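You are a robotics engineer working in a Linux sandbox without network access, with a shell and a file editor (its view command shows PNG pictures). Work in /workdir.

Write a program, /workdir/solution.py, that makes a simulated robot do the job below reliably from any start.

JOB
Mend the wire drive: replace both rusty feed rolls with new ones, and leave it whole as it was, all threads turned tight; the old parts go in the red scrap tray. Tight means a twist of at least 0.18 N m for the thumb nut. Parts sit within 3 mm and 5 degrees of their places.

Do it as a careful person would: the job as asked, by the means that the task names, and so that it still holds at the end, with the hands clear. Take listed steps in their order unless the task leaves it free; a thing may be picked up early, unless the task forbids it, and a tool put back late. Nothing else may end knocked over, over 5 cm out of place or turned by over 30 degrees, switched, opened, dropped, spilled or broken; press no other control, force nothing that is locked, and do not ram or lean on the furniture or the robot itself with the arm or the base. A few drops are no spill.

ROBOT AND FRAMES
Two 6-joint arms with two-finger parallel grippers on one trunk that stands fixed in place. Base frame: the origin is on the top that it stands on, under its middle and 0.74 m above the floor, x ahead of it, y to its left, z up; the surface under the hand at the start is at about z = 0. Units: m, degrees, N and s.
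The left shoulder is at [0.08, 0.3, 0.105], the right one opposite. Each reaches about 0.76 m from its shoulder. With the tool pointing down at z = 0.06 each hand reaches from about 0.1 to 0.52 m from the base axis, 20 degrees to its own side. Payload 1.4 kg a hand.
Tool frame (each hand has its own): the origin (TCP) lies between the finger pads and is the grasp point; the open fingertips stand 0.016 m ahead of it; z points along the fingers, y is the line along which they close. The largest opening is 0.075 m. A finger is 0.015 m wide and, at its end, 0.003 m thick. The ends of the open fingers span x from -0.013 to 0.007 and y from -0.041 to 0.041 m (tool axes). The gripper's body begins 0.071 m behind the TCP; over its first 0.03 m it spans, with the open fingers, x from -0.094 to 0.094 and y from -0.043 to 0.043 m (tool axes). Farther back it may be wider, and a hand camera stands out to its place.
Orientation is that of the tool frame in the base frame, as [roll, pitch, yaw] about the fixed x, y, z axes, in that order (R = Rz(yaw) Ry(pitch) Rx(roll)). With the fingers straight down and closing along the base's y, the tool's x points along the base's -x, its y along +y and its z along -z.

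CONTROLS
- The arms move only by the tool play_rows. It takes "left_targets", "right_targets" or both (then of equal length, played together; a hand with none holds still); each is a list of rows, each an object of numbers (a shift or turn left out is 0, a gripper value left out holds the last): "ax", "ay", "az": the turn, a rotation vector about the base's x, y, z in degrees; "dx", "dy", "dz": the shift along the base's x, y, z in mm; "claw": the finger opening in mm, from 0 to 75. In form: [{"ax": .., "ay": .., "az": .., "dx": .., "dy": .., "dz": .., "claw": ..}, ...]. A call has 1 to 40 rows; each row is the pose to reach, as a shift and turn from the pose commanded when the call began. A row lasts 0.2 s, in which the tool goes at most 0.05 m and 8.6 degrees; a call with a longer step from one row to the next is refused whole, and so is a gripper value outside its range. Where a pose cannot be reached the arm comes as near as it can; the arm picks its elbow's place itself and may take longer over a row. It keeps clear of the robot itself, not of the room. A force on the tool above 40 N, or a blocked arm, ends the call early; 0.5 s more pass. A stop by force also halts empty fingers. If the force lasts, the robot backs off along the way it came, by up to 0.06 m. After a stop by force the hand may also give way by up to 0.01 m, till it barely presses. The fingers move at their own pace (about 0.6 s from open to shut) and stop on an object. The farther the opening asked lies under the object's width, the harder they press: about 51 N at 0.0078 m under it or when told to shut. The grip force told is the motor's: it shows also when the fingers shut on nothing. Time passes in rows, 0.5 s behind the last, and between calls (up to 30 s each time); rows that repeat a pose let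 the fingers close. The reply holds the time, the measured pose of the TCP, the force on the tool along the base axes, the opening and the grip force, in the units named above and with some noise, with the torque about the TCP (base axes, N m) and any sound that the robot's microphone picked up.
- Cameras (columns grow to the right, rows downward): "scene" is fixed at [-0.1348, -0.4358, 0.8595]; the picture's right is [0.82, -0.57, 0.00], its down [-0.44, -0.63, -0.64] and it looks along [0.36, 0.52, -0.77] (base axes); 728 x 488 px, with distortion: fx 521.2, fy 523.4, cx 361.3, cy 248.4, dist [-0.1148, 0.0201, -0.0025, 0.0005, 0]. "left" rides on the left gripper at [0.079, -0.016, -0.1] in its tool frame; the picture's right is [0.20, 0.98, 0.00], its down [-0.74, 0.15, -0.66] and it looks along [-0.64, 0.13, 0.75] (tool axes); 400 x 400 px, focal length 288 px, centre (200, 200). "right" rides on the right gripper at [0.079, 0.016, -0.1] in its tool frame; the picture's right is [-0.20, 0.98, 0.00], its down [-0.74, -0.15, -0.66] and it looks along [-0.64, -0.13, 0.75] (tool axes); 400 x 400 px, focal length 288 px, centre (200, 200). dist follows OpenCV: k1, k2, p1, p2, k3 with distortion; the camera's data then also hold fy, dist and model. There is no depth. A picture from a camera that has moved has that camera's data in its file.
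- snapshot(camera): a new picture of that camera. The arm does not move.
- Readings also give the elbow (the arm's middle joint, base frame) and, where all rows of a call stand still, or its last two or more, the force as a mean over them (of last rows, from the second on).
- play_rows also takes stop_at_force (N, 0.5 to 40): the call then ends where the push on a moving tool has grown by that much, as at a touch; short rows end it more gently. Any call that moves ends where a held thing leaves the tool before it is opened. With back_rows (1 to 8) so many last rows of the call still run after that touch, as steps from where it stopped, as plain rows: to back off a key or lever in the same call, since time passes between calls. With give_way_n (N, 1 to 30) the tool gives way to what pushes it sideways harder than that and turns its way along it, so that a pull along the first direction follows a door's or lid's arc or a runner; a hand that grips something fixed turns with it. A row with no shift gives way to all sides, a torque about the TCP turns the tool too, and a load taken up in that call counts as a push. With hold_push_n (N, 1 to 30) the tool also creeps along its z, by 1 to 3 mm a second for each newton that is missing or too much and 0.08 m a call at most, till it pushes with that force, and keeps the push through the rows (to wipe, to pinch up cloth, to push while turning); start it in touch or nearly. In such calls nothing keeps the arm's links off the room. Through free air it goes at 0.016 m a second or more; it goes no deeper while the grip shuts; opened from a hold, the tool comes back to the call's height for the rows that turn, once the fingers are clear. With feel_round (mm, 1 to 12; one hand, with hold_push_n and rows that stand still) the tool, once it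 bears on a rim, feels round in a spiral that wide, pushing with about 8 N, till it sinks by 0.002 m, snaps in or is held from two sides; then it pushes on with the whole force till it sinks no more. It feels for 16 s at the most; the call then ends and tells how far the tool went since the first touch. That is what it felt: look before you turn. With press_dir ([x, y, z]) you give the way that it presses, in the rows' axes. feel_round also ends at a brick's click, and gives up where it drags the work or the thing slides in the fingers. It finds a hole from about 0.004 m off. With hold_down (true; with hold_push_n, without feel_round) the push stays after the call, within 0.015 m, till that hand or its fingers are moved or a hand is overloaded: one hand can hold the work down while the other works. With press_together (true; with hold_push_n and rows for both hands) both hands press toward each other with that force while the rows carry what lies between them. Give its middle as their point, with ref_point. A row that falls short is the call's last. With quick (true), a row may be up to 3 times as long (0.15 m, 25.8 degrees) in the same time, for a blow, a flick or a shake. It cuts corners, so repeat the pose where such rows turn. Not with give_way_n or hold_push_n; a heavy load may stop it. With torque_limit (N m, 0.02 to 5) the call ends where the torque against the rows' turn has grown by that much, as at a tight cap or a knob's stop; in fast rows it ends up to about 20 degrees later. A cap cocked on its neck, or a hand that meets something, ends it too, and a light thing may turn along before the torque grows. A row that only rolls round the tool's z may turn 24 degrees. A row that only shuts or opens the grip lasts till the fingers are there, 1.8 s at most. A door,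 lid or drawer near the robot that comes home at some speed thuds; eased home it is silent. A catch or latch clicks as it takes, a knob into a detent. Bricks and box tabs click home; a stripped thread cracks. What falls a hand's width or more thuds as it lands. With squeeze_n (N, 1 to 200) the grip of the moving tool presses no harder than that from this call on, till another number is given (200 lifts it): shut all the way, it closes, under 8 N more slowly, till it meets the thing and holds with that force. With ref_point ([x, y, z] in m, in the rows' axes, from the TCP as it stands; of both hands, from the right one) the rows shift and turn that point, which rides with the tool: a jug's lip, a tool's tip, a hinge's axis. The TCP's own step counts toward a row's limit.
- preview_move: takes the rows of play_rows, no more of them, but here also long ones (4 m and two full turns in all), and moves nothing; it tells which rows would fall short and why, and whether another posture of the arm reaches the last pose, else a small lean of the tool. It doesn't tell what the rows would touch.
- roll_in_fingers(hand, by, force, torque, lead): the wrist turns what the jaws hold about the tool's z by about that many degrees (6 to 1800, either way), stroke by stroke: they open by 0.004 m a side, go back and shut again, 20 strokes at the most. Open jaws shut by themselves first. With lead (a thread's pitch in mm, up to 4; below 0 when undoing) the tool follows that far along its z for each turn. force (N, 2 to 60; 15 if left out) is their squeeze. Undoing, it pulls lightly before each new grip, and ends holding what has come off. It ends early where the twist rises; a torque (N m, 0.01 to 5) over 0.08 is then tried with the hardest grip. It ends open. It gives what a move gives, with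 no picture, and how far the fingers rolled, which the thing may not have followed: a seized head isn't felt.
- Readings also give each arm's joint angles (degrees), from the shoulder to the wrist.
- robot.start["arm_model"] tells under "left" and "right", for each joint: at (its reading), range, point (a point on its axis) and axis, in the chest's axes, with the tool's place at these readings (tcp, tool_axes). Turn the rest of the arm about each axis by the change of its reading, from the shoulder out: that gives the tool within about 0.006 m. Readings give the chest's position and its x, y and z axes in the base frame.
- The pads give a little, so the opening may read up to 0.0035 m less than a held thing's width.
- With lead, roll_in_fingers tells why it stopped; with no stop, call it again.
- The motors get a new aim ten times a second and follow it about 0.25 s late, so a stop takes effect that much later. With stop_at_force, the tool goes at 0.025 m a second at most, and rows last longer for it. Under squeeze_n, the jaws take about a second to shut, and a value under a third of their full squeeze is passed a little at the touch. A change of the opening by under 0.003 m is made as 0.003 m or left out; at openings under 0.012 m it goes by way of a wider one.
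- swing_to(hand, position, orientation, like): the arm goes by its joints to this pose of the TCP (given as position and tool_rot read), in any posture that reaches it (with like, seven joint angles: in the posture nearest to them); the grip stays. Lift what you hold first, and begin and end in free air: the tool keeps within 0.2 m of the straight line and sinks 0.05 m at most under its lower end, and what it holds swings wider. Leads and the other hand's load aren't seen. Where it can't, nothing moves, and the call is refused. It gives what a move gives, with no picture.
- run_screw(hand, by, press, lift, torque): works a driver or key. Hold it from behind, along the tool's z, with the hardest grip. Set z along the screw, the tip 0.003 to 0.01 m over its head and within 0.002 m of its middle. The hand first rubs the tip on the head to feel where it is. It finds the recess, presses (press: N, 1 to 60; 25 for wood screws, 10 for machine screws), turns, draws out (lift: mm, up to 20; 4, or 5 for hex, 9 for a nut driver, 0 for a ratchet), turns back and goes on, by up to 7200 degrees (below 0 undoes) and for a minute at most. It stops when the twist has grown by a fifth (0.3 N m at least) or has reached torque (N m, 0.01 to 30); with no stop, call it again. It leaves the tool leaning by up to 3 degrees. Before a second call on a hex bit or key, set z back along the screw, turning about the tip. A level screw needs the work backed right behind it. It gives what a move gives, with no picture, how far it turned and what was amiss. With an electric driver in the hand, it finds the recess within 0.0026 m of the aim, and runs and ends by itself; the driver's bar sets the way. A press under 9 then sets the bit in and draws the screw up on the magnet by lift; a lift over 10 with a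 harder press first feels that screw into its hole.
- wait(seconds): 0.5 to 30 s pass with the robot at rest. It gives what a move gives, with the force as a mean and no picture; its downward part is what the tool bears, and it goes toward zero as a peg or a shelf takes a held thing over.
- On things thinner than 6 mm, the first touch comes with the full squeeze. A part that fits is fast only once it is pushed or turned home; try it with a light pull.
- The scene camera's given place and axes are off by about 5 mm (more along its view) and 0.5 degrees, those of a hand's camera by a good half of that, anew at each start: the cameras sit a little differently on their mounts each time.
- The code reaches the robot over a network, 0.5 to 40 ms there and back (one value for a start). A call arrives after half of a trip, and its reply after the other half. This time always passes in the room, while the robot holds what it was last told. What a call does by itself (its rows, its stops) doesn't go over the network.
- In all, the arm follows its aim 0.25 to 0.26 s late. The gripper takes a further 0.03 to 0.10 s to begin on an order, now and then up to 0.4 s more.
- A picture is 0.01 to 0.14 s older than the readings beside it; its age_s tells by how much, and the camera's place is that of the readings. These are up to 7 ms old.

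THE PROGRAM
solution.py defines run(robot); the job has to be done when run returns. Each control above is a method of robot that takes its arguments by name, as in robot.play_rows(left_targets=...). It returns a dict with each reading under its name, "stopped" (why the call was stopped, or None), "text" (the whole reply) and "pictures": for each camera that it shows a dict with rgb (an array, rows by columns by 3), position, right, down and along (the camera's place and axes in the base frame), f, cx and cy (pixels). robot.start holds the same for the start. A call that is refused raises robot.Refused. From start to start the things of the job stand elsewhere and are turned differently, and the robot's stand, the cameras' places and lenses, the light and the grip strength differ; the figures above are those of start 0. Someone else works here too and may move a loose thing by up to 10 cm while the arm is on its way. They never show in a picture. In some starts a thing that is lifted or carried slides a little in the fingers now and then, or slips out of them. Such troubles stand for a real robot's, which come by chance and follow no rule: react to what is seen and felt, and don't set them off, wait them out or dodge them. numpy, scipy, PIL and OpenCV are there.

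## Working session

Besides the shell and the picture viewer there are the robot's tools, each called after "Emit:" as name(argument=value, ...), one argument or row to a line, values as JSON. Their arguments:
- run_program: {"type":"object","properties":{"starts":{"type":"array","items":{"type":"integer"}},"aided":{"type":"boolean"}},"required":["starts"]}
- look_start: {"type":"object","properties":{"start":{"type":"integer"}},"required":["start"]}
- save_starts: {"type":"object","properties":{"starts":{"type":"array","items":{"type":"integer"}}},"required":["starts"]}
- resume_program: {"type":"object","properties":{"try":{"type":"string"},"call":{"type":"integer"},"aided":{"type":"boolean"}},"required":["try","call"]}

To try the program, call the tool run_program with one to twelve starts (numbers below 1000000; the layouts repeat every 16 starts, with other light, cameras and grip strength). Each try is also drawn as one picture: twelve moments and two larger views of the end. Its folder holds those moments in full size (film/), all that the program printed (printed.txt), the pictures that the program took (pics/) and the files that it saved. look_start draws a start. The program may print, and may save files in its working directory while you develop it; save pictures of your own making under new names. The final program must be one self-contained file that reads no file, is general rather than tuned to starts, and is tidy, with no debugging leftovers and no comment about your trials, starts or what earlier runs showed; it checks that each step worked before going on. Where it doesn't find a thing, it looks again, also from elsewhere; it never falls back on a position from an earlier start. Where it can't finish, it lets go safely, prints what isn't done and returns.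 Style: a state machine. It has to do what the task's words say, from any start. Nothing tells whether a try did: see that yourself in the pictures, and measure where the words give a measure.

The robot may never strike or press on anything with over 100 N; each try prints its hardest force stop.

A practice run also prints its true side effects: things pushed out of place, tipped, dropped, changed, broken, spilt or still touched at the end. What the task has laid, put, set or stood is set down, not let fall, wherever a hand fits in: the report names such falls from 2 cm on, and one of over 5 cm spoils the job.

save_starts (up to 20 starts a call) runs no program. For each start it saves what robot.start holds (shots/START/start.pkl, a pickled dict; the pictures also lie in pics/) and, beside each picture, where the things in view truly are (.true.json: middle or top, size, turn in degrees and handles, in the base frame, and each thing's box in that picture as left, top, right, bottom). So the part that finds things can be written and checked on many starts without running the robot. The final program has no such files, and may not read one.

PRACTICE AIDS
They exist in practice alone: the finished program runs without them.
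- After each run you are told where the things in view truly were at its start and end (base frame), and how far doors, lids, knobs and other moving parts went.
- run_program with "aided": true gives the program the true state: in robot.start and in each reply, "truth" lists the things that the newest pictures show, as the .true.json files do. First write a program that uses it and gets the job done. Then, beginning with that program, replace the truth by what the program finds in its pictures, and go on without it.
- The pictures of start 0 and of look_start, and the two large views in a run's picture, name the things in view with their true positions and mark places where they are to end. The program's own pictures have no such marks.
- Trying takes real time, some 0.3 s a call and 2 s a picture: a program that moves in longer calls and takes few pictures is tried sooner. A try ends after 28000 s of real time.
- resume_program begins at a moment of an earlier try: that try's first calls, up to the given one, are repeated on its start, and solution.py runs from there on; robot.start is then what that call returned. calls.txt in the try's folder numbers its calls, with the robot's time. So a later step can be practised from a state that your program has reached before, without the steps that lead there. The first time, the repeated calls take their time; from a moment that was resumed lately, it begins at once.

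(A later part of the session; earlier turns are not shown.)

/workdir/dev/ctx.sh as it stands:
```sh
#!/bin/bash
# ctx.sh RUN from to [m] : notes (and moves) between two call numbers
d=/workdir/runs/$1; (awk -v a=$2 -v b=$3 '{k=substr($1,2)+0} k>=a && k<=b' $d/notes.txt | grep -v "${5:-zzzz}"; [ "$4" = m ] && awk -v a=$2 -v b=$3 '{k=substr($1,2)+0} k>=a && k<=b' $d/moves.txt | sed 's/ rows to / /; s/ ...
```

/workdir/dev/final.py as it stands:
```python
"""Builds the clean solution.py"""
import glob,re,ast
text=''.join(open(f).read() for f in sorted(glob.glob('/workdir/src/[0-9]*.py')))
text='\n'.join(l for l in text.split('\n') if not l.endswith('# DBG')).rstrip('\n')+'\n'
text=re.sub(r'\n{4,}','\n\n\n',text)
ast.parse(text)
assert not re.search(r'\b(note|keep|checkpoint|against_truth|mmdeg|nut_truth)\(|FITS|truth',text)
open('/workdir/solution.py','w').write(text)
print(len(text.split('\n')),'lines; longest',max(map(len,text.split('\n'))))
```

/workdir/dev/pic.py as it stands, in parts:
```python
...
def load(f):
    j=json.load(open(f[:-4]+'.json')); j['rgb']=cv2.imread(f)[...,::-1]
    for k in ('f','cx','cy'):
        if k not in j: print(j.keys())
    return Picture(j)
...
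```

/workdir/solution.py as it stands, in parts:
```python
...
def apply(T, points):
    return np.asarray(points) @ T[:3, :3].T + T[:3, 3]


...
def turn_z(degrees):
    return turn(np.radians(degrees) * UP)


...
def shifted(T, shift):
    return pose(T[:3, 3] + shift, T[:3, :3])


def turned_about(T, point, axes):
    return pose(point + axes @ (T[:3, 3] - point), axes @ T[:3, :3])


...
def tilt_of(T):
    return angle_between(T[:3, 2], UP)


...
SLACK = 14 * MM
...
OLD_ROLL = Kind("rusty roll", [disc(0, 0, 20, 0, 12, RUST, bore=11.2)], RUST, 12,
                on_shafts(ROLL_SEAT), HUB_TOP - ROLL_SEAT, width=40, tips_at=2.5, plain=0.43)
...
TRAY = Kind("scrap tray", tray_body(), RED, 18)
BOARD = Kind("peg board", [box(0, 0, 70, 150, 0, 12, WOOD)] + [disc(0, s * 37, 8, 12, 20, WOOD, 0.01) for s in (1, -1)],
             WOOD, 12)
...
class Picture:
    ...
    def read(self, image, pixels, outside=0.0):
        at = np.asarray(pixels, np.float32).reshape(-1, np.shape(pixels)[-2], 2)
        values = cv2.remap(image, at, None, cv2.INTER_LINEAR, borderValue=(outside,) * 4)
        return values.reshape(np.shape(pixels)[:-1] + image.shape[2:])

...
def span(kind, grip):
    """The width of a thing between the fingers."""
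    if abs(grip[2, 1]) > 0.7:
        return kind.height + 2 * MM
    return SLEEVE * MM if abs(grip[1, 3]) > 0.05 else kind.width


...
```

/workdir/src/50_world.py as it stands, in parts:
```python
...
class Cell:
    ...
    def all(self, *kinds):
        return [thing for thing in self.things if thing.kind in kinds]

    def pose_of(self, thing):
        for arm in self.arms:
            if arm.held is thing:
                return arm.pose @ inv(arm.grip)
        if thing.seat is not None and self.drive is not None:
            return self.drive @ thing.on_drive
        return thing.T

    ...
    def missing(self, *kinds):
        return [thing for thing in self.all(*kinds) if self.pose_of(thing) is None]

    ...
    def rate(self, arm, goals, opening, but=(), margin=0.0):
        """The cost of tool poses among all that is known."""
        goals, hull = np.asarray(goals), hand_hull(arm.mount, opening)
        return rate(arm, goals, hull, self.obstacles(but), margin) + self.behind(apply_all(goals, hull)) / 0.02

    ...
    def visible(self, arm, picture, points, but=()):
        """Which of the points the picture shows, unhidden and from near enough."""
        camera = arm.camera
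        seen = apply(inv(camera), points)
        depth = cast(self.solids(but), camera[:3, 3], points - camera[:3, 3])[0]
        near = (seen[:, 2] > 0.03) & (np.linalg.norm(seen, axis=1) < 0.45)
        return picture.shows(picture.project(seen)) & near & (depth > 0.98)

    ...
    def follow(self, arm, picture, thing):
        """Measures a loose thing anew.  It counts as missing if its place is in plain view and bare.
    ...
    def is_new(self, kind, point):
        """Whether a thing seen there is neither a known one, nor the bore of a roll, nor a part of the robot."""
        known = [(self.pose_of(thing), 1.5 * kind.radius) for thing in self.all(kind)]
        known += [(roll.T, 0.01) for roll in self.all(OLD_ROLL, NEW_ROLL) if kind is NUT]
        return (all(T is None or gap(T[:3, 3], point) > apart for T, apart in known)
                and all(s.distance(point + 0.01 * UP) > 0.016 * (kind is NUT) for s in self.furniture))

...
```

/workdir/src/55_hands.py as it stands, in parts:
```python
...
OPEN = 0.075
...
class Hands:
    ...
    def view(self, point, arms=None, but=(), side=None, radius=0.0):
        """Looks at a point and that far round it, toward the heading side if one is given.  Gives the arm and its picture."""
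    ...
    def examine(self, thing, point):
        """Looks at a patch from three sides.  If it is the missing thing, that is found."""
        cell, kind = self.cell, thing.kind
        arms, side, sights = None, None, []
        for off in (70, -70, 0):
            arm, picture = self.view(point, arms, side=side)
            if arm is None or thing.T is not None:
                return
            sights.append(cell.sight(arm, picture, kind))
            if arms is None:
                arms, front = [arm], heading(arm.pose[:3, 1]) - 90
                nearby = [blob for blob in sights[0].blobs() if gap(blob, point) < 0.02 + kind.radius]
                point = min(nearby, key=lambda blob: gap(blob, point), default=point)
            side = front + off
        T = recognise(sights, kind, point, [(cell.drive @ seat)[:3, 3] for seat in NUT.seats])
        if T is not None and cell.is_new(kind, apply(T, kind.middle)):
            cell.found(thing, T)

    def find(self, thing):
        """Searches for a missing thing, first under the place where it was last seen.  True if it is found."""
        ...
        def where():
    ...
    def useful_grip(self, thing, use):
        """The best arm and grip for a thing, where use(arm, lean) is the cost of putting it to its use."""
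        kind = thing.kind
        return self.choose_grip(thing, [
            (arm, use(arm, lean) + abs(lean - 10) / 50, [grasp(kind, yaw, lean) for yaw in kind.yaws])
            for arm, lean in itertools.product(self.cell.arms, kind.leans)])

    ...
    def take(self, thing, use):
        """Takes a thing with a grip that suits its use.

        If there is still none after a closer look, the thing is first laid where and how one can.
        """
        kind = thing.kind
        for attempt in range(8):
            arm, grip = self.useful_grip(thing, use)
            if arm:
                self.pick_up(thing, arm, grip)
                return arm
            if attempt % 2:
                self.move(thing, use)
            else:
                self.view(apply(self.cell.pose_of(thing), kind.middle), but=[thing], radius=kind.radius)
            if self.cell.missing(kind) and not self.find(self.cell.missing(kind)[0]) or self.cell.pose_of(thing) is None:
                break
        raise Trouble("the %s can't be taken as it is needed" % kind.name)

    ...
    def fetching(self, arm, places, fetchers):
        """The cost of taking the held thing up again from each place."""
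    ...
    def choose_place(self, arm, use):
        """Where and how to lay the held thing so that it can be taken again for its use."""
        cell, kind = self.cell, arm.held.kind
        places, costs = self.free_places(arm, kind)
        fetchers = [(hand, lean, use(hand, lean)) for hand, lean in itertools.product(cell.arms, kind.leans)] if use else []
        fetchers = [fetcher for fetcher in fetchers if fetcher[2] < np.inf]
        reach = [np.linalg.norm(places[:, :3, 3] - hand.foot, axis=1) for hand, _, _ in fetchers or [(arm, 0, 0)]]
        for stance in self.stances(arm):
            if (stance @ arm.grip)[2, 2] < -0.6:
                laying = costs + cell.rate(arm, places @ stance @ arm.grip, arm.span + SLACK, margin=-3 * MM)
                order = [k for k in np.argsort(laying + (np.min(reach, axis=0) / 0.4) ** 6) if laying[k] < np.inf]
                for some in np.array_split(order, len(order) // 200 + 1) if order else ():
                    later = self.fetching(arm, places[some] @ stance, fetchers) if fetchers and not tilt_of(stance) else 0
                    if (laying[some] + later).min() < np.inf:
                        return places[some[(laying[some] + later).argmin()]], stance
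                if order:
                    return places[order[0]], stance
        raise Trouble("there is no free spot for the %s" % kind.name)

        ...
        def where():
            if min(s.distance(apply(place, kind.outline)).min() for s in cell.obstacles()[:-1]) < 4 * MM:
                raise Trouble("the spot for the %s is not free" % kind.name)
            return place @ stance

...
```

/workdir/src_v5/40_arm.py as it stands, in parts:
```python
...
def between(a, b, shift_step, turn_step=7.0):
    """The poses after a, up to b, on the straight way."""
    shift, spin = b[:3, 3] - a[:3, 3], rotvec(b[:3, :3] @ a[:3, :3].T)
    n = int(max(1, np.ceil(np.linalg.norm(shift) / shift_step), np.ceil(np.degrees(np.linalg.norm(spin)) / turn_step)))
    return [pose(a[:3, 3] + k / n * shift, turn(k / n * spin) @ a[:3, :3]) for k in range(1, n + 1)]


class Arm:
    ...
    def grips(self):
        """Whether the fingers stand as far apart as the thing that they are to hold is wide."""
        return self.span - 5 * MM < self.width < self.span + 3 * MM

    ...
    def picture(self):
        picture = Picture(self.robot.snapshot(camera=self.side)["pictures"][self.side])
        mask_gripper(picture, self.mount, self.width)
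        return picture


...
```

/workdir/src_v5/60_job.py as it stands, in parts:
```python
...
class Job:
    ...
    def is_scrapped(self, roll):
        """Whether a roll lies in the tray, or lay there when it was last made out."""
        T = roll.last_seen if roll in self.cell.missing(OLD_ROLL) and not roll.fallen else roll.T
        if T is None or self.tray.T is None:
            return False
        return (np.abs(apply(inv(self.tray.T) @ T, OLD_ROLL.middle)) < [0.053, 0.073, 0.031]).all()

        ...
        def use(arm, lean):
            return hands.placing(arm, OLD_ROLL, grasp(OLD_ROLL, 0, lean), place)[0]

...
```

Emit:
run_program(
  starts=[221,226,237,242,245,253],
  aided=true,
)

```text
start 221: the program ran to its end; ended at 976 s after 666 calls; force stops 0; side effects: none; picture: runs/056_start221/film.png
truly, at the start (base frame, m): new feed roll middle [0.357, -0.3, 0.018], turned -49.0 degrees; new feed roll middle [0.393, -0.416, 0.006], turned -117.0 degrees; roll guard middle [0.288, -0.1, 0.111], turned -90.0 degrees; scrap top [0.37, 0.2, 0.004], turned -90.0 degrees; peg board middle [0.322, -0.291, 0.01], turned -130.0 degrees; red scrap tray middle [0.37, 0.2, 0.015], turned -90.0 degrees; leaflet middle [0.629, -0.021, 0.133], turned -88.0 degrees
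truly, at the end (base frame, m): roll guard middle [0.288, -0.1, 0.111], turned -90.0 degrees; rusty feed roll middle [0.37, 0.231, 0.01], turned -51.0 degrees; rusty feed roll middle [0.376, 0.17, 0.01], turned -61.0 degrees; scrap top [0.37, 0.2, 0.004], turned -90.0 degrees; peg board middle [0.322, -0.29, 0.01], turned -130.0 degrees; red scrap tray middle [0.37, 0.2, 0.015], turned -90.0 degrees
done: rusty rolls in the tray, 2 of 2
done: new rolls on their shafts, 2 of 2
done: thumb nuts tight, 2 of 2
done: guard clicked home, 1 of 1

start 226: the program ran to its end; ended at 1057 s after 663 calls; force stops 0; side effects: none; picture: runs/056_start226/film.png
truly, at the start (base frame, m): new feed roll middle [0.278, -0.081, 0.013], turned -5.0 degrees; new feed roll middle [0.101, 0.072, 0.006], turned 56.0 degrees; roll guard middle [0.188, 0.05, 0.111], turned -90.0 degrees; scrap top [0.27, 0.35, 0.004], turned -90.0 degrees; red scrap tray middle [0.27, 0.35, 0.015], turned -90.0 degrees; peg board middle [0.278, -0.174, 0.01], turned -67.0 degrees; leaflet middle [0.554, 0.157, 0.133], turned -88.0 degrees
truly, at the end (base frame, m): roll guard middle [0.188, 0.05, 0.111], turned -90.0 degrees; rusty feed roll middle [0.269, 0.39, 0.01], turned 50.0 degrees; rusty feed roll middle [0.269, 0.32, 0.01], turned 20.0 degrees; scrap top [0.27, 0.35, 0.004], turned -90.0 degrees; red scrap tray middle [0.27, 0.35, 0.015], turned -90.0 degrees; peg board middle [0.278, -0.174, 0.01], turned -67.0 degrees
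ROLL_ON: the new roll is not where it was
done: rusty rolls in the tray, 2 of 2
done: new rolls on their shafts, 2 of 2
done: thumb nuts tight, 2 of 2
done: guard clicked home, 1 of 1

start 237: the program ran to its end; ended at 975 s after 650 calls; force stops 0; side effects: none; picture: runs/056_start237/film.png
truly, at the start (base frame, m): new feed roll middle [0.357, -0.3, 0.018], turned -49.0 degrees; new feed roll middle [0.393, -0.416, 0.006], turned -117.0 degrees; roll guard middle [0.288, -0.1, 0.111], turned -90.0 degrees; scrap top [0.37, 0.2, 0.004], turned -90.0 degrees; peg board middle [0.322, -0.291, 0.01], turned -130.0 degrees; red scrap tray middle [0.37, 0.2, 0.015], turned -90.0 degrees; leaflet middle [0.629, -0.021, 0.133], turned -88.0 degrees
truly, at the end (base frame, m): roll guard middle [0.288, -0.1, 0.111], turned -90.0 degrees; rusty feed roll middle [0.369, 0.231, 0.01], turned -60.0 degrees; rusty feed roll middle [0.375, 0.173, 0.01], turned -67.0 degrees; scrap top [0.37, 0.2, 0.004], turned -90.0 degrees; peg board middle [0.321, -0.293, 0.01], turned -130.0 degrees; red scrap tray middle [0.37, 0.2, 0.015], turned -90.0 degrees
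done: rusty rolls in the tray, 2 of 2
done: new rolls on their shafts, 2 of 2
done: thumb nuts tight, 2 of 2
done: guard clicked home, 1 of 1

start 242: the program ran to its end; ended at 1097 s after 705 calls; force stops 0; side effects: none; picture: runs/056_start242/film.png
truly, at the start (base frame, m): new feed roll middle [0.278, -0.081, 0.013], turned -5.0 degrees; new feed roll middle [0.101, 0.072, 0.006], turned 56.0 degrees; roll guard middle [0.188, 0.05, 0.111], turned -90.0 degrees; rusty feed roll middle [0.204, 0.083, 0.096], turned -90.0 degrees; rusty feed roll middle [0.204, 0.017, 0.096], turned -90.0 degrees; red scrap tray middle [0.27, 0.35, 0.015], turned -90.0 degrees; peg board middle [0.278, -0.174, 0.01], turned -67.0 degrees; leaflet middle [0.554, 0.157, 0.133], turned -88.0 degrees
truly, at the end (base frame, m): new feed roll middle [0.204, 0.017, 0.096], turned -136.0 degrees; new feed roll middle [0.204, 0.083, 0.096], turned -17.0 degrees; roll guard middle [0.188, 0.05, 0.111], turned -90.0 degrees; rusty feed roll middle [0.269, 0.376, 0.01], turned -9.0 degrees; rusty feed roll middle [0.268, 0.319, 0.01], turned 30.0 degrees; scrap top [0.27, 0.35, 0.004], turned -90.0 degrees; red scrap tray middle [0.27, 0.35, 0.015], turned -90.0 degrees; peg board middle [0.278, -0.174, 0.01], turned -67.0 degrees
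ROLL_ON: the new roll can't be made out beside its seat
done: rusty rolls in the tray, 2 of 2
done: new rolls on their shafts, 2 of 2
done: thumb nuts tight, 2 of 2
done: guard clicked home, 1 of 1

start 245: the program ran to its end; ended at 1297 s after 769 calls; force stops 0; side effects: none; picture: runs/056_start245/film.png
truly, at the start (base frame, m): new feed roll middle [0.274, -0.376, 0.006], turned -124.0 degrees; new feed roll middle [0.457, -0.363, 0.014], turned -132.0 degrees; roll guard middle [0.288, -0.1, 0.111], turned -90.0 degrees; rusty feed roll middle [0.304, -0.067, 0.096], turned -90.0 degrees; rusty feed roll middle [0.304, -0.133, 0.096], turned -90.0 degrees; scrap top [0.37, 0.2, 0.004], turned -90.0 degrees; peg board middle [0.409, -0.344, 0.01], turned -83.0 degrees; red scrap tray middle [0.37, 0.2, 0.015], turned -90.0 degrees; leaflet middle [0.609, 0.008, 0.133], turned -72.0 degrees
truly, at the end (base frame, m): new feed roll middle [0.304, -0.067, 0.096], turned -25.0 degrees; new feed roll middle [0.304, -0.133, 0.096], turned -105.0 degrees; roll guard middle [0.288, -0.1, 0.111], turned -90.0 degrees; rusty feed roll middle [0.373, 0.168, 0.01], turned -64.0 degrees; rusty feed roll middle [0.369, 0.23, 0.01], turned -82.0 degrees; scrap top [0.37, 0.2, 0.004], turned -90.0 degrees; peg board middle [0.409, -0.344, 0.01], turned -83.0 degrees; red scrap tray middle [0.37, 0.2, 0.015], turned -90.0 degrees
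SCRAP_ROLL: stopped in row 6 (left hand): the held thing left the tool; the commanded pose is now the measured one
ROLL_ON: the new roll can't be made out beside its seat
done: rusty rolls in the tray, 2 of 2
done: new rolls on their shafts, 2 of 2
done: thumb nuts tight, 2 of 2
done: guard clicked home, 1 of 1

start 253: the program ran to its end; ended at 959 s after 621 calls; force stops 0; side effects: none; picture: runs/056_start253/film.png
truly, at the start (base frame, m): new feed roll middle [0.357, -0.3, 0.018], turned -49.0 degrees; new feed roll middle [0.393, -0.416, 0.006], turned -117.0 degrees; roll guard middle [0.288, -0.1, 0.111], turned -90.0 degrees; scrap top [0.37, 0.2, 0.004], turned -90.0 degrees; peg board middle [0.322, -0.291, 0.01], turned -130.0 degrees; red scrap tray middle [0.37, 0.2, 0.015], turned -90.0 degrees; leaflet middle [0.629, -0.021, 0.133], turned -88.0 degrees
truly, at the end (base frame, m): roll guard middle [0.288, -0.1, 0.111], turned -90.0 degrees; rusty feed roll middle [0.369, 0.232, 0.01], turned -60.0 degrees; rusty feed roll middle [0.372, 0.157, 0.01], turned -90.0 degrees; scrap top [0.37, 0.2, 0.004], turned -90.0 degrees; peg board middle [0.323, -0.29, 0.01], turned -129.0 degrees; red scrap tray middle [0.37, 0.2, 0.015], turned -90.0 degrees
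done: rusty rolls in the tray, 2 of 2
done: new rolls on their shafts, 2 of 2
done: thumb nuts tight, 2 of 2
done: guard clicked home, 1 of 1
```

```bash
cd /workdir; cp dev/solution_clean_054.py solution.py; for d in runs/056_*; do echo == $d; grep "GUARD_OFF\|TROUBLE\|drag\|search scrap" $d/notes.txt | cut -c1-120 | head -12; done
```

```text
== runs/056_start221
#22 search scrap tray [381.6 152.4  18. ] 1 338
#28 STATE GUARD_OFF t=76 cpu=16
== runs/056_start226
#22 search scrap tray [261.1 332.4  18. ] 1 343
#32 STATE GUARD_OFF t=95 cpu=18
#340 TROUBLE ROLL_ON the new roll is not where it was
== runs/056_start237
#22 search scrap tray [369.  193.6  18. ] 1 339
#28 STATE GUARD_OFF t=78 cpu=16
== runs/056_start242
#22 search scrap tray [250.5 423.9  18. ] 1 343
#36 STATE GUARD_OFF t=126 cpu=26
#312 TROUBLE ROLL_ON the new roll can't be made out beside its seat
== runs/056_start245
#22 search scrap tray [220. -80.  18.] 0 341
#24 search scrap tray [ 300. -200.   18.] 0 320
#27 search scrap tray [ 340. -200.   18.] 0 300
#29 search scrap tray [260.  40.  18.] 0 287
#31 search scrap tray [ 420. -120.   18.] 0 266
#33 search scrap tray [340.  40.  18.] 0 262
#36 search scrap tray [377.4 177.8  18. ] 1 248
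#72 STATE GUARD_OFF t=257 cpu=42
#316 TROUBLE SCRAP_ROLL stopped in row 6 (left hand): the held thing left the tool; the commanded pose is now the measur
#411 TROUBLE ROLL_ON the new roll can't be made out beside its seat
== runs/056_start253
#22 search scrap tray [368.1 203.6  18. ] 1 348
#28 STATE GUARD_OFF t=81 cpu=16
```

```bash
cd /workdir; dev/ctx.sh 056_start242 298 345 - "TXT\|lower z" | head -40; echo; dev/ctx.sh 056_start245 398 445 - "TXT\|lower z" | head -30; grep -l "beside its seat" runs/0[3-5]*/printed.txt | wc -l; ls -d runs/0[3-5]* | wc -l
```

```text
#299 drive 0.35 19 jump [0. -0. -0. 0. -0. 0.]
#299 locate new roll 0.79 80 at [109.5 59.6 8. ] tilt 0 err [8.5 -12.4 2. ] t0
#299 hover error [-1.8 -1.2 0.9] 0.5570458329430001
#302 drive 0.37 20 jump [0. 0. 0. 0. 0. 0.]
#302 locate new roll 0.77 80 at [110.7 59.6 8.3] tilt 0 err [9.7 -12.4 2.3] t0
#302 hover error [1.3 -0. 1.6] 0.4856627186163155
#303 down lag [-1.7 -1.8 1.2]
#305 down lag then [-0.5 -0.2 -0.9]
#308 lifted lag [0. 3.1 -5.3] 0.0389
#309 grip 0.57 60 [1. 0.1 -1.6 0.1 0.2 -0.2]
#309 drive 0.43 33 jump [0. 0. 0. 0. 0. -0.]
#312 grip 0.50 50 [0.3 -0.1 -0.4 0. 0.1 -0.1]
#312 drive 0.69 281 jump [0.3 0.2 -0.9 -0.2 0.2 0.4]
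#312 TROUBLE ROLL_ON the new roll can't be made out beside its seat
#312 STATE RECOVER t=570 cpu=68
#316 grip 0.49 48 [-0.4 0. 0.4 -0.2 -0.4 0.4]
#316 drive 0.70 217 jump [-0.4 -0.1 -0.2 -0.1 -0. 0. ]
#316 STATE PUT_ASIDE t=574 cpu=68
#316 park new roll [160. -140. 0.] -77.18503977194432 tilt 0
#318 grip 0.55 55 [0. -0. 0. 0.1 -0.1 -0.1]
#318 locate peg board 0.78 83 at [290.2 -189.5 12.5] tilt 1 err [12.2 -15.5 2.5] t0
#323 set down at [160.7 -143.7 3.9]
#327 locate new roll 0.80 81 at [161.8 -145.3 9.4] tilt 1 err [7.8 -15.3 3.4] t0
#327 locate peg board 0.76 78 at [290.9 -190.8 13. ] tilt 1 err [12.9 -16.8 3. ] t0
#327 STATE ROLL_ON t=589 cpu=71
#327 grip for new roll 2.827284963945996 ('left', 'rel lean 10', 'world lean 11', 'heading -57', 0.04)
#329 locate new roll 0.83 70 at [162.4 -141. 7.3] tilt 0 err [8.4 -11. 1.3] t0
#329 locate new roll 0.79 37 at [293.1 -92.2 11.8] tilt 25 err [15.1 -11.2 -1.2] t24
#329 locate peg board 0.72 63 at [288.2 -184.9 12.2] tilt 1 err [10.2 -10.9 2.2] t0
#335 locate new roll 0.82 76 at [161.2 -141.8 7.9] tilt 0 err [7.2 -11.8 1.9] t0
#335 locate new roll 0.78 33 at [292.9 -93.6 12.3] tilt 26 err [14.9 -12.6 -0.7] t24
#335 hover error [-1. -0.6 0.6] 0.307945662180877
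#336 down lag [0.3 -1.6 2.4]
#339 down lag then [0.2 -1.1 -0.7]
#342 lifted lag [-0.3 5. -9.2] 0.0378
#343 grip 0.74 61 [1.3 -0.3 -1.5 -0.2 0.4 0.1]
#343 locate new roll 0.77 42 at [291.8 -92.6 12.8] tilt 25 err [13.8 -11.6 -0.2] t24
#345 grip 0.72 70 [0.3 -0.1 -0.4 -0.1 0.2 0. ]
#345 drive 0.74 235 jump [-0.2 -0.7 0.2 0. 0.1 0.2]

#403 locate new roll 0.79 86 at [468.2 -354.6 11.8] tilt 26 err [11.2 8.4 -2.2] t26
#403 locate peg board 0.83 93 at [418. -335.7 9.6] tilt 0 err [9. 8.3 -0.4] t0
#403 hover error [-0.1 0.6 0.8] 0.38693716881043416
#404 down lag [1.2 -0.5 3.1]
#405 down lag then [-0.2 0.8 -0.2]
#408 lifted lag [-4. 0.8 -8.8] 0.0378
#409 grip 0.72 75 [2.9 0. 6.6 0. 2.4 -0.1]
#409 locate peg board 0.82 110 at [418.9 -336.7 8.8] tilt 0 err [9.9 7.3 -1.2] t0
#411 grip 0.52 56 [0.4 0.2 0.3 -0. -0.2 -0. ]
#411 drive 0.72 273 jump [1.5 -0.4 -0.6 0.2 0.2 -0.1]
#411 TROUBLE ROLL_ON the new roll can't be made out beside its seat
#411 STATE RECOVER t=774 cpu=101
#415 grip 0.50 53 [0.3 0.1 0.6 0.1 -0.5 -0.2]
#415 drive 0.74 261 jump [-0.2 0.4 0. -0. 0. -0. ]
#415 STATE PUT_ASIDE t=779 cpu=102
#415 park new roll [200. 100. 0.] 0.7048152146041531 tilt 0
#417 grip 0.52 55 [-0.2 0. 1.3 -0. -0.4 0. ]
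#417 drive 0.66 53 jump [1.3 0.4 0.7 0. 0.2 -0. ]
#417 locate scrap tray 0.79 94 at [386.3 213.1 14.5] tilt 1 err [16.3 13.1 -0.5] t0
#423 set down at [201.1 100. 1.8]
#427 locate new roll 0.79 80 at [203.1 100.1 5.7] tilt 0 err [12.1 8.1 -0.3] t0
#427 locate scrap tray 0.77 81 at [391.4 211.4 14.7] tilt 0 err [21.4 11.4 -0.3] t0
#427 STATE ROLL_ON t=798 cpu=106
#427 grip for new roll 3.884879074205913 ('right', 'rel lean 10', 'world lean 10', 'heading 51', 0.04)
#429 locate new roll 0.83 70 at [200.6 102.7 4.4] tilt 0 err [9.6 10.7 -1.6] t0
#429 locate scrap tray 0.77 103 at [387. 218.8 12.6] tilt 0 err [17. 18.8 -2.4] t0
#434 locate new roll 0.82 78 at [199. 103. 5.3] tilt 0 err [8. 11. -0.7] t0
#434 hover error [-1.7 -0.1 0.9] 0.25948378824025636
#441 locate new roll 0.82 76 at [201. 102.5 5.1] tilt 0 err [10. 10.5 -0.9] t0
#441 hover error [1.5 -1. -1.1] 0.05791716009339905
3
116
```

```bash
cd /workdir; python3 dev/pic.py 056_start242 2 320 312:grip:z 345:grip:z; cp dev/m.png dev/m0.png; python3 dev/pic.py 056_start245 2 320 411:grip:z 409:grip:z; python3 -c "
import cv2,numpy as np
cv2.imwrite('/workdir/dev/m.png',np.hstack([cv2.imread('/workdir/dev/m0.png'),cv2.imread('/workdir/dev/m.png')]))"
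python3 - <<'E'
import pickle,glob,numpy as np,collections
A=collections.defaultdict(list)
for f in glob.glob('/workdir/runs/0[2-5]*/kept.pkl'):
    try: K=pickle.load(open(f,'rb'))
    except Exception: continue
    for k in K:
        if k['tag']=='grip':
            g=k['args'][1]; A[k['held']].append((k['ag'],k['count'],1e3*np.linalg.norm((k['T']-g)[:3,3])))
for n,a in A.items():
    a=np.array(a); print(n,len(a),np.percentile(a[:,0],[0,0.5,1,2,5,10,50]).round(2))
    lo=a[a[:,0]<0.56]; print('   low:',' '.join('%.2f/%.1f'%(x[0],x[2]) for x in lo[np.argsort(lo[:,0])][:60]))
E
```

```text
guard 1466 [0.65 0.74 0.76 0.78 0.79 0.8  0.82]
   low: 
thumb nut 1366 [0.47 0.52 0.55 0.58 0.63 0.66 0.79]
   low: 0.47/1.4 0.48/1.0 0.49/2.3 0.49/1.6 0.50/1.5 0.50/4.0 0.50/0.6 0.52/1.5 0.53/1.7 0.53/1.5 0.53/2.1 0.54/1.6 0.54/2.2 0.54/2.3 0.55/2.7 0.55/1.9 0.55/0.7 0.55/3.3
rusty roll 706 [0.   0.38 0.56 0.62 0.66 0.69 0.79]
   low: 0.00/0.0 0.33/2.4 0.33/1.1 0.35/1.3 0.40/5.5 0.41/1.0
new roll 1248 [0.21 0.51 0.52 0.6  0.69 0.72 0.77]
   low: 0.21/2.6 0.28/5.7 0.43/0.3 0.49/0.6 0.50/0.7 0.50/0.6 0.51/0.5 0.51/0.6 0.51/2.5 0.51/0.7 0.52/0.6 0.52/1.4 0.52/1.3 0.53/1.3 0.53/0.3 0.53/1.4 0.55/0.1
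```

View /workdir/dev/m.png

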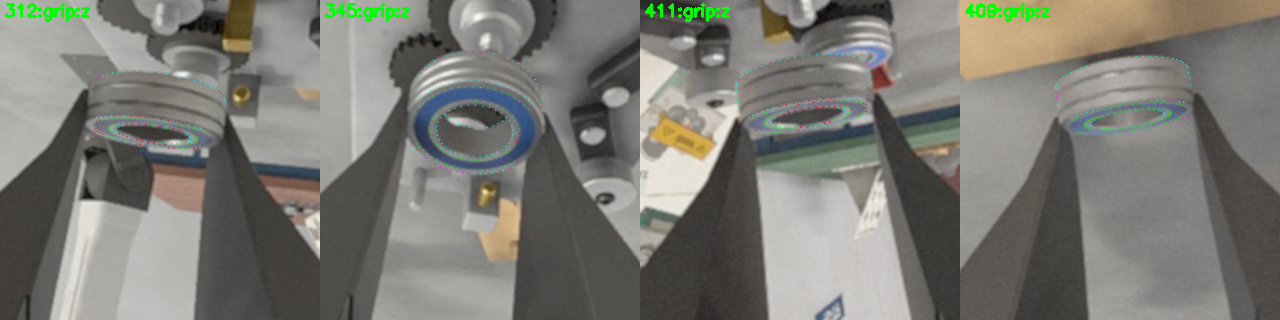

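```bash
cd /workdir; python3 dev/final.py; awk 'length>120 {print FILENAME":"FNR": "length": "$0}' src/[0-9]*.py | grep -v "# DBG"
```

```text
2481 lines; longest 127
src/40_arm.py:140: 125:         steps = [T for a, b in zip([self.aim] + aims, aims) for T in between(a, b, 0.048, 24 if "quick" in options else 8.4)]
src/50_world.py:143: 123:         """Tries the drive's model on the picture's largest yellow patches, and on the one that the scene camera showed."""
src/50_world.py:251: 123:             if missing and self.is_new(kind, T[:3, 3]) and self.visible(arm, picture, top[None], self.all(TRAY, BOARD))[0]:
src/55_hands.py:59: 121:         return goals, costs + self.cell.rate(arm, goals, OPEN, margin=0.02) + np.where(goals[:, 2, 3] < 0.075, np.inf, 0)
src/55_hands.py:62: 126:         """Looks at a point and that far round it, toward the heading side if one is given.  Gives the arm and its picture."""
src/55_hands.py:155: 122:                 costs = cost + (goals[:, 2, 1] / 0.25) ** 2 + cell.rate(arm, goals, span(kind, grips[0]) + SLACK, [thing])
src/55_hands.py:286: 121:             if self.cell.missing(kind) and not self.find(self.cell.missing(kind)[0]) or self.cell.pose_of(thing) is None:
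src/55_hands.py:461: 124:         fetchers = [(hand, lean, use(hand, lean)) for hand, lean in itertools.product(cell.arms, kind.leans)] if use else []
src/55_hands.py:469: 122:                     later = self.fetching(arm, places[some] @ stance, fetchers) if fetchers and not tilt_of(stance) else 0
src/58_fit.py:45: 127:         arm.follow([shifted(turned_about(start, axis, turn_z(spin * np.sin(np.radians(a)))), turn_z(1.25 * a) @ [radius, 0, 0])
src/60_job.py:70: 126:         return [roll for roll in self.cell.all(OLD_ROLL) if not self.is_scrapped(roll) or roll.slipped and roll.T is not None]
```

```bash
cd /workdir; python3 - <<'E'
def sub(f,a,b):
    p='/workdir/src/'+f; t=open(p).read(); assert t.count(a)==1,(f,a,t.count(a)); open(p,'w').write(t.replace(a,b))
sub('40_arm.py','''        steps = [T for a, b in zip([self.aim] + aims, aims) for T in between(a, b, 0.048, 24 if "quick" in options else 8.4)]
''','''        turn_step = 24 if "quick" in options else 8.4
        steps = [T for a, b in zip([self.aim] + aims, aims) for T in between(a, b, 0.048, turn_step)]
''')
sub('50_world.py',"""Tries the drive's model on the picture's largest yellow patches, and on the one that the scene camera showed.""","""Tries the drive's model on the largest yellow patches of this picture and of the scene camera's.""")
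sub('50_world.py','''            if missing and self.is_new(kind, T[:3, 3]) and self.visible(arm, picture, top[None], self.all(TRAY, BOARD))[0]:
''','''            if (missing and self.is_new(kind, T[:3, 3])
                    and self.visible(arm, picture, top[None], self.all(TRAY, BOARD))[0]):
''')
sub('55_hands.py','''        return goals, costs + self.cell.rate(arm, goals, OPEN, margin=0.02) + np.where(goals[:, 2, 3] < 0.075, np.inf, 0)
''','''        costs[goals[:, 2, 3] < 0.075] = np.inf
        return goals, costs + self.cell.rate(arm, goals, OPEN, margin=0.02)
''')
sub('55_hands.py',"Looks at a point and that far round it, toward the heading side if one is given.  Gives the arm and its picture.","Looks at a point and a radius round it, toward the heading side if given.  Gives the arm and its picture.")
sub('55_hands.py','''                costs = cost + (goals[:, 2, 1] / 0.25) ** 2 + cell.rate(arm, goals, span(kind, grips[0]) + SLACK, [thing])
''','''                costs = cost + cell.rate(arm, goals, span(kind, grips[0]) + SLACK, [thing])
                costs += (goals[:, 2, 1] / 0.25) ** 2
''')
sub('55_hands.py','''        kind = thing.kind
        for attempt in range(8):''','''        cell, kind = self.cell, thing.kind
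        for attempt in range(8):''')
sub('55_hands.py','''self.view(apply(self.cell.pose_of(thing), kind.middle), but=[thing]''','''self.view(apply(cell.pose_of(thing), kind.middle), but=[thing]''')
sub('55_hands.py','''            if self.cell.missing(kind) and not self.find(self.cell.missing(kind)[0]) or self.cell.pose_of(thing) is None:''',
'''            if cell.missing(kind) and not self.find(cell.missing(kind)[0]) or cell.pose_of(thing) is None:''')
sub('55_hands.py','''        fetchers = [(hand, lean, use(hand, lean)) for hand, lean in itertools.product(cell.arms, kind.leans)] if use else []
''','''        fetchers = [(hand, lean, use(hand, lean)) for hand in cell.arms for lean in kind.leans] if use else []
''')
sub('55_hands.py','''                for some in np.array_split(order, len(order) // 200 + 1) if order else ():
                    later = self.fetching(arm, places[some] @ stance, fetchers) if fetchers and not tilt_of(stance) else 0
''','''                for_use = fetchers and not tilt_of(stance)
                for some in np.array_split(order, len(order) // 200 + 1) if order else ():
                    later = self.fetching(arm, places[some] @ stance, fetchers) if for_use else 0
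''')
sub('58_fit.py','''        arm.follow([shifted(turned_about(start, axis, turn_z(spin * np.sin(np.radians(a)))), turn_z(1.25 * a) @ [radius, 0, 0])
                    for a in range(30, 361, 30)] + [start])''','''        arm.follow([shifted(turned_about(start, axis, turn_z(spin * np.sin(np.radians(a)))),
                            turn_z(1.25 * a) @ [radius, 0, 0]) for a in range(30, 361, 30)] + [start])''')
sub('60_job.py','''        return [roll for roll in self.cell.all(OLD_ROLL) if not self.is_scrapped(roll) or roll.slipped and roll.T is not None]''',
'''        return [roll for roll in self.cell.all(OLD_ROLL)
                if not self.is_scrapped(roll) or roll.slipped and roll.T is not None]''')
E
python3 dev/final.py; cat src/10_solids.py src/25_fallen.py | grep -v "# DBG" | head -260; python3 -c "
import importlib.util as u; s=u.spec_from_file_location('s','/workdir/solution.py'); m=u.module_from_spec(s); s.loader.exec_module(m); print('ok')"; rm -rf __pycache__
```

```text
2487 lines; longest 120
# ---------------------------------------------------------------------------
# Solid models
# ---------------------------------------------------------------------------

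GREY, BLACK, YELLOW, RUST, BLUE, GREEN, RED, STEEL, WOOD = range(9)
# Look of each material beside the grey bench: log brightness, redness, yellowness.
LOOKS = np.array([[0.0, 0.0, 0.0], [-1.2, 0.0, 0.0], [-0.05, 0.27, 1.3], [-0.6, 0.29, 0.31], [-0.1, -0.4, -0.65],
                  [-0.9, -0.56, -0.21], [-0.35, 0.92, 0.52], [0.1, 0.0, 0.0], [0.1, 0.23, 0.44]])
# Of the coloured materials: the least chroma, the hue, and how far that may stray (degrees).
TINTS = {YELLOW: (0.58, 82, 14), RUST: (0.23, 47, 9), BLUE: (0.25, -122, 18), GREEN: (0.25, -159, 16),
         RED: (0.6, 29.5, 10), WOOD: (0.29, 62.5, 7)}
ALONG_X = turn([0, np.pi / 2, 0])
ALONG_Y = turn([np.pi / 2, 0, 0])


class Solid:
    """A box, or a tube about its own z.  Sizes are half sizes; of a tube: radius, bore, length."""

    def __init__(self, is_box, frame, size, material, weight):
        self.is_box, self.frame, self.size = is_box, frame, np.asarray(size, float)
        self.material, self.weight = material, weight

    def moved(self, T, weight=1.0):
        return Solid(self.is_box, T @ self.frame, self.size, self.material, self.weight * weight)

    def hit(self, origin, rays):
        """How far each ray goes till it meets the solid (inf if it misses), and the face met."""
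        o = (origin - self.frame[:3, 3]) @ self.frame[:3, :3]
        d = rays @ self.frame[:3, :3]
        d = np.where(np.abs(d) < 1e-9, 1e-9, d)
        slab_in = (-np.sign(d) * self.size - o) / d
        slab_out = (np.sign(d) * self.size - o) / d
        if self.is_box:
            near = slab_in.max(1)
            return np.where((near < slab_out.min(1)) & (near > 0), near, np.inf), slab_in.argmax(1)
        a, b, c = (u[..., 0] * v[..., 0] + u[..., 1] * v[..., 1] for u, v in ((d, d), (d, o), (o, o)))
        root = b * b - a * (c - self.size[0] ** 2)
        half = np.sqrt(np.maximum(root, 0))
        near = np.maximum((-b - half) / a, slab_in[:, 2])
        far = np.minimum((-b + half) / a, slab_out[:, 2])
        face = np.where(near > slab_in[:, 2], 0, 2)
        if self.size[1] > 0:
            in_bore = a * near ** 2 + 2 * b * near + c < self.size[1] ** 2
            wall = (-b + np.sqrt(np.maximum(b * b - a * (c - self.size[1] ** 2), 0))) / a
            near, face = np.where(in_bore, wall, near), np.where(in_bore, 1, face)
        return np.where((root > 0) & (near < far) & (near > 0), near, np.inf), face

    def distance(self, points, under=True):
        """How far points lie from the solid; with under, the room under it counts as solid too."""
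        points = np.maximum(points, [-np.inf, -np.inf, self.frame[2, 3] if under else -np.inf])
        p = np.abs((points - self.frame[:3, 3]) @ self.frame[:3, :3])
        if self.is_box:
            out = p - self.size
        else:
            out = np.stack([np.hypot(p[..., 0], p[..., 1]), p[..., 2]], -1) - self.size[::2]
        return np.linalg.norm(np.maximum(out, 0), axis=-1) + np.minimum(out.max(-1), 0)

    def outline(self, eye, step):
        """Points along the edges and contours, their tangents, and which edge each lies on."""
        lines, circles = [], []
        if self.is_box:
            for i in range(3):
                for s, t in ((1, 1), (1, -1), (-1, 1), (-1, -1)):
                    middle = np.roll([0.0, s, t], i) * self.size
                    lines.append((middle, np.eye(3)[i], self.size[i]))
        else:
            radius, bore, length = self.size
            circles = [(r, z) for r in (radius, bore) if r > 0 for z in (length, -length)]
            o = (eye - self.frame[:3, 3]) @ self.frame[:3, :3]
            if np.hypot(o[0], o[1]) > radius:
                spread = np.arccos(radius / np.hypot(o[0], o[1]))
                for a in np.arctan2(o[1], o[0]) + np.array([spread, -spread]):
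                    lines.append((radius * np.array([np.cos(a), np.sin(a), 0]), UP, length))
        points, tangents = [np.zeros((0, 3))], [np.zeros((0, 3))]
        for middle, along, length in lines:
            n = int(2 * length / step)
            points.append(middle + np.outer((np.arange(n) - (n - 1) / 2) * step, along))
            tangents.append(np.tile(along, (n, 1)))
        for r, z in circles:
            a = np.linspace(0, 2 * np.pi, max(10, int(2 * np.pi * r / step)), endpoint=False)
            points.append(np.c_[r * np.cos(a), r * np.sin(a), np.full(len(a), z)])
            tangents.append(np.c_[-np.sin(a), np.cos(a), np.zeros(len(a))])
        edge = np.concatenate([np.full(len(p), i) for i, p in enumerate(points)])
        return apply(self.frame, np.vstack(points)), np.vstack(tangents) @ self.frame[:3, :3].T, edge


def box(x, y, size_x, size_y, z0, z1, material, weight=1.0, yaw=0.0):
    frame = pose(np.array([x, y, (z0 + z1) / 2]) * MM, turn_z(yaw))
    return Solid(True, frame, np.array([size_x, size_y, z1 - z0]) * MM / 2, material, weight)


def disc(x, y, radius, z0, z1, material, weight=1.0, bore=0.0):
    frame = pose(np.array([x, y, (z0 + z1) / 2]) * MM)
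    return Solid(False, frame, np.array([radius, bore, (z1 - z0) / 2]) * MM, material, weight)


def rod(middle, axes, radius, length, material, weight=1.0):
    return Solid(False, pose(np.array(middle) * MM, axes), np.array([radius, 0, length / 2]) * MM,
                 material, weight)


def placed(solids, T, weight=1.0):
    """The solids at pose T; with weight 0 they only hide what lies behind them."""
    return [s.moved(T, weight) for s in solids]


def cast(solids, origin, rays):
    """For each ray the depth, the index of the solid met (-1 for none) and its face."""
    depth = np.full(len(rays), np.inf)
    index, face = np.full(len(rays), -1), np.zeros(len(rays), int)
    for i, solid in enumerate(solids):
        d, f = solid.hit(origin, rays)
        nearer = d < depth
        depth[nearer], index[nearer], face[nearer] = d[nearer], i, f[nearer]
    return depth, index, face


# ---------------------------------------------------------------------------
# Things that have fallen, and may lie any way up
# ---------------------------------------------------------------------------

class Sight:
    """The pixels of a picture that have a kind's colour and belong to none of the known solids."""

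    def __init__(self, picture, camera, kind, known):
        self.picture, self.camera, self.kind, self.known = picture, camera, kind, known
        pixels = np.stack(np.meshgrid(*(np.arange(0, n, 2) for n in picture.size)), -1)
        self.rays = unit(picture.rays(pixels)) @ camera[:3, :3].T
        self.depth, index, _ = cast(known + [BENCH], camera[:3, 3], self.rays)
        alike = np.isin(index, [i for i, s in enumerate(known) if s.material == kind.colour])
        self.counts = picture.free[::2, ::2] & ~ndimage.binary_dilation(alike.reshape(pixels.shape[:2]))
        self.shown = (picture.share(kind.colour)[::2, ::2] > 0.5) & self.counts

    def blobs(self):
        """The middles of the nearby patches that are about as large as the thing.

        A new roll on edge shows no more than slivers of its blue faces.
        """
        kind = self.kind
        whole = ndimage.binary_opening(ndimage.binary_closing(self.shown, iterations=2))
        labels, count = ndimage.label(ndimage.binary_dilation(self.shown, iterations=9) if kind is NEW_ROLL
                                      else ndimage.binary_dilation(whole))
        for label in range(1, count + 1):
            on = ((labels == label) & self.shown).ravel()
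            ray = unit(self.rays[on].sum(0))
            if ray[2] < -0.3:
                depth = np.percentile(self.depth[on], 30) + kind.top / 2 / ray[2]
                area = on.sum() * (2 * depth / self.picture.focal[0] / kind.radius) ** 2
                if depth < 0.45 and kind.patch[0] < area < kind.patch[1]:
                    yield self.camera[:3, 3] + depth * ray

    def overlap(self, poses, point):
        """For each pose near the point: the areas of the meet and of the union of its outline and the patch."""
        kind, eye = self.kind, self.camera[:3, 3]
        aside = np.linalg.norm(np.cross(self.rays, point - eye), axis=1)
        near = np.flatnonzero(self.counts.ravel() & (aside < 1.3 * kind.radius + 0.012))
        near = np.random.default_rng(0).permutation(near)[:600]
        origins = np.einsum("ni,nij->nj", eye - poses[:, :3, 3], poses[:, :3, :3])
        depth, index, _ = cast(kind.solids, np.repeat(origins, len(near), 0),
                               (self.rays[near] @ poses[:, :3, :3]).reshape(-1, 3))
        coloured = np.array([s.material == kind.colour for s in kind.solids] + [False])[index]
        drawn = np.where(coloured, depth, np.inf).reshape(len(poses), -1) < self.depth[near] + 8 * MM
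        shown = self.shown.ravel()[near]
        return np.array([(drawn & shown).sum(1), (drawn | shown).sum(1) + 1])

    def nut_marks(self, T):
        """How plainly the groove round a nut at T and the hole under it show (below 0 if they are not there)."""
        picture, eye = self.picture, self.camera[:3, 3]
        radial = turn(np.outer(np.radians(range(0, 360, 10)), UP))[:, 0]
        bright, total = picture.look[..., 0].copy(), 0.0
        for mark, normal, besides in ((14.2 * radial + 8.3 * UP, radial, (3 * UP, -3 * UP)),
                                      (1.0 * radial, -UP, (6 * radial, 9 * radial))):
            points = apply(T, mark * MM)
            facing = (unit(eye - points) * (normal @ T[:3, :3].T)).sum(1)
            pixels = [picture.project(apply(inv(self.camera) @ T, (mark + d) * MM)) for d in (0, *besides)]
            seen = (facing > 0.2) & picture.shows(pixels[0]) & (cast(self.known, eye, points - eye)[0] > 0.97)
            darker = (np.minimum(*(picture.read(bright, p) for p in pixels[1:]))
                      - picture.read(cv2.erode(bright, np.ones((2, 2))), pixels[0] + 0.5))
            total += np.mean(seen * (np.clip(darker / 0.25, 0, 1) - 0.4))
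        return total


def match_outlines(sights, kind, point):
    """The pose near a point whose outline best matches the patches of all sights, by a random search."""
    random = np.random.default_rng(0)
    size = 0.005 + 0.1 * kind.radius

    def poses(middles, axes):
        T = np.tile(np.eye(4), (len(middles), 1, 1))
        T[:, :3, :3], T[:, :3, 3] = axes, middles - axes @ kind.middle
        return T

    def score(middles, axes):
        meet, union = sum(sight.overlap(poses(middles, axes), point) for sight in sights)
        return meet / union

    middles, axes = point + random.normal(0, size, (600, 3)), Rotation.random(600, 0).as_matrix()
    best = np.argsort(-score(middles, axes))
    for step, kept in zip(np.geomspace(1, 0.1, 16), [24] * 6 + [12] * 4 + [6] * 6):
        moves = random.normal(0, step, (240, 6)) * random.random((240, 1))
        moves[:kept] = 0
        parents = np.resize(best[:kept], 240)
        middles, axes = middles[parents] + size * moves[:, :3], turn(0.5 * moves[:, 3:]) @ axes[parents]
        scores = score(middles, axes)
        best = scores.reshape(-1, kept).argmax(0) * kept + np.arange(kept)
        best = best[np.argsort(-scores[best])]
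    return poses(middles, axes)[best[0]]


def recognise(sights, kind, point, studs):
    """The pose of a thing near a point, or None if the sights don't show one there.

    A nut's outline tells little, so each way that it could lie is tried against its marks.
    The guard's plate looks alike from both sides, so it is tried either way up.
    """
    guesses = [match_outlines(sights, kind, point)]
    point = apply(guesses[0], kind.middle)
    if kind is GUARD:
        guesses.append(guesses[0] @ pose(2 * kind.top * UP, turn([0, np.pi, 0])))
    elif kind is NUT:
        ways = [(90, yaw) for yaw in range(0, 180, 15)] + [(45, yaw) for yaw in range(0, 360, 45)]
        if min(gap(point, stud) for stud in studs) < 6 * MM:
            ways = []
        guesses = [pose(point, turn_z(yaw) @ turn([0, np.radians(tilt), 0])) @ pose(-kind.middle)
                   for tilt, yaw in [(0, 0)] + ways]
    options = []
    for guess in guesses:
        cov = spread(5, 3 if kind is NUT else 6, pose(kind.middle))
        fits = [fit_among(s.picture, s.camera, kind.solids, guess, cov, s.known) for s in sights]
        poses = [s.camera @ fit.T for s, fit in zip(sights, fits)]
        meet, union = sum(s.overlap(T[None], point) for s, T in zip(sights, poses))[:, 0]
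        counts = np.array([fit.count for fit in fits]) + 1e-6
        score = meet / union + np.average([fit.agreement for fit in fits], weights=counts)
        score += 20 * min(0.0, apply(poses[counts.argmax()], kind.hull)[:, 2].min() + 0.015)
        for flip in (np.eye(4), pose(2 * kind.middle, turn([np.pi, 0, 0])))[:1 if kind is GUARD else 2]:
            T = poses[counts.argmax()] @ flip
            if kind is NUT:
                marks = np.mean([s.nut_marks(seen @ flip) for s, seen in zip(sights, poses)])
                options.append((score + 1.5 * marks - 0.1 * (20 < tilt_of(guess) < 70), meet / union, T))
            else:
                options.append((score + 0.01 * T[2, 2], meet / union, T))
    score, overlap, T = max(options, key=lambda option: option[0])
    least = 0.72 if kind is NEW_ROLL else 1.0
    return T if score > 1.15 * least and overlap > 0.48 * least else None


ok
```

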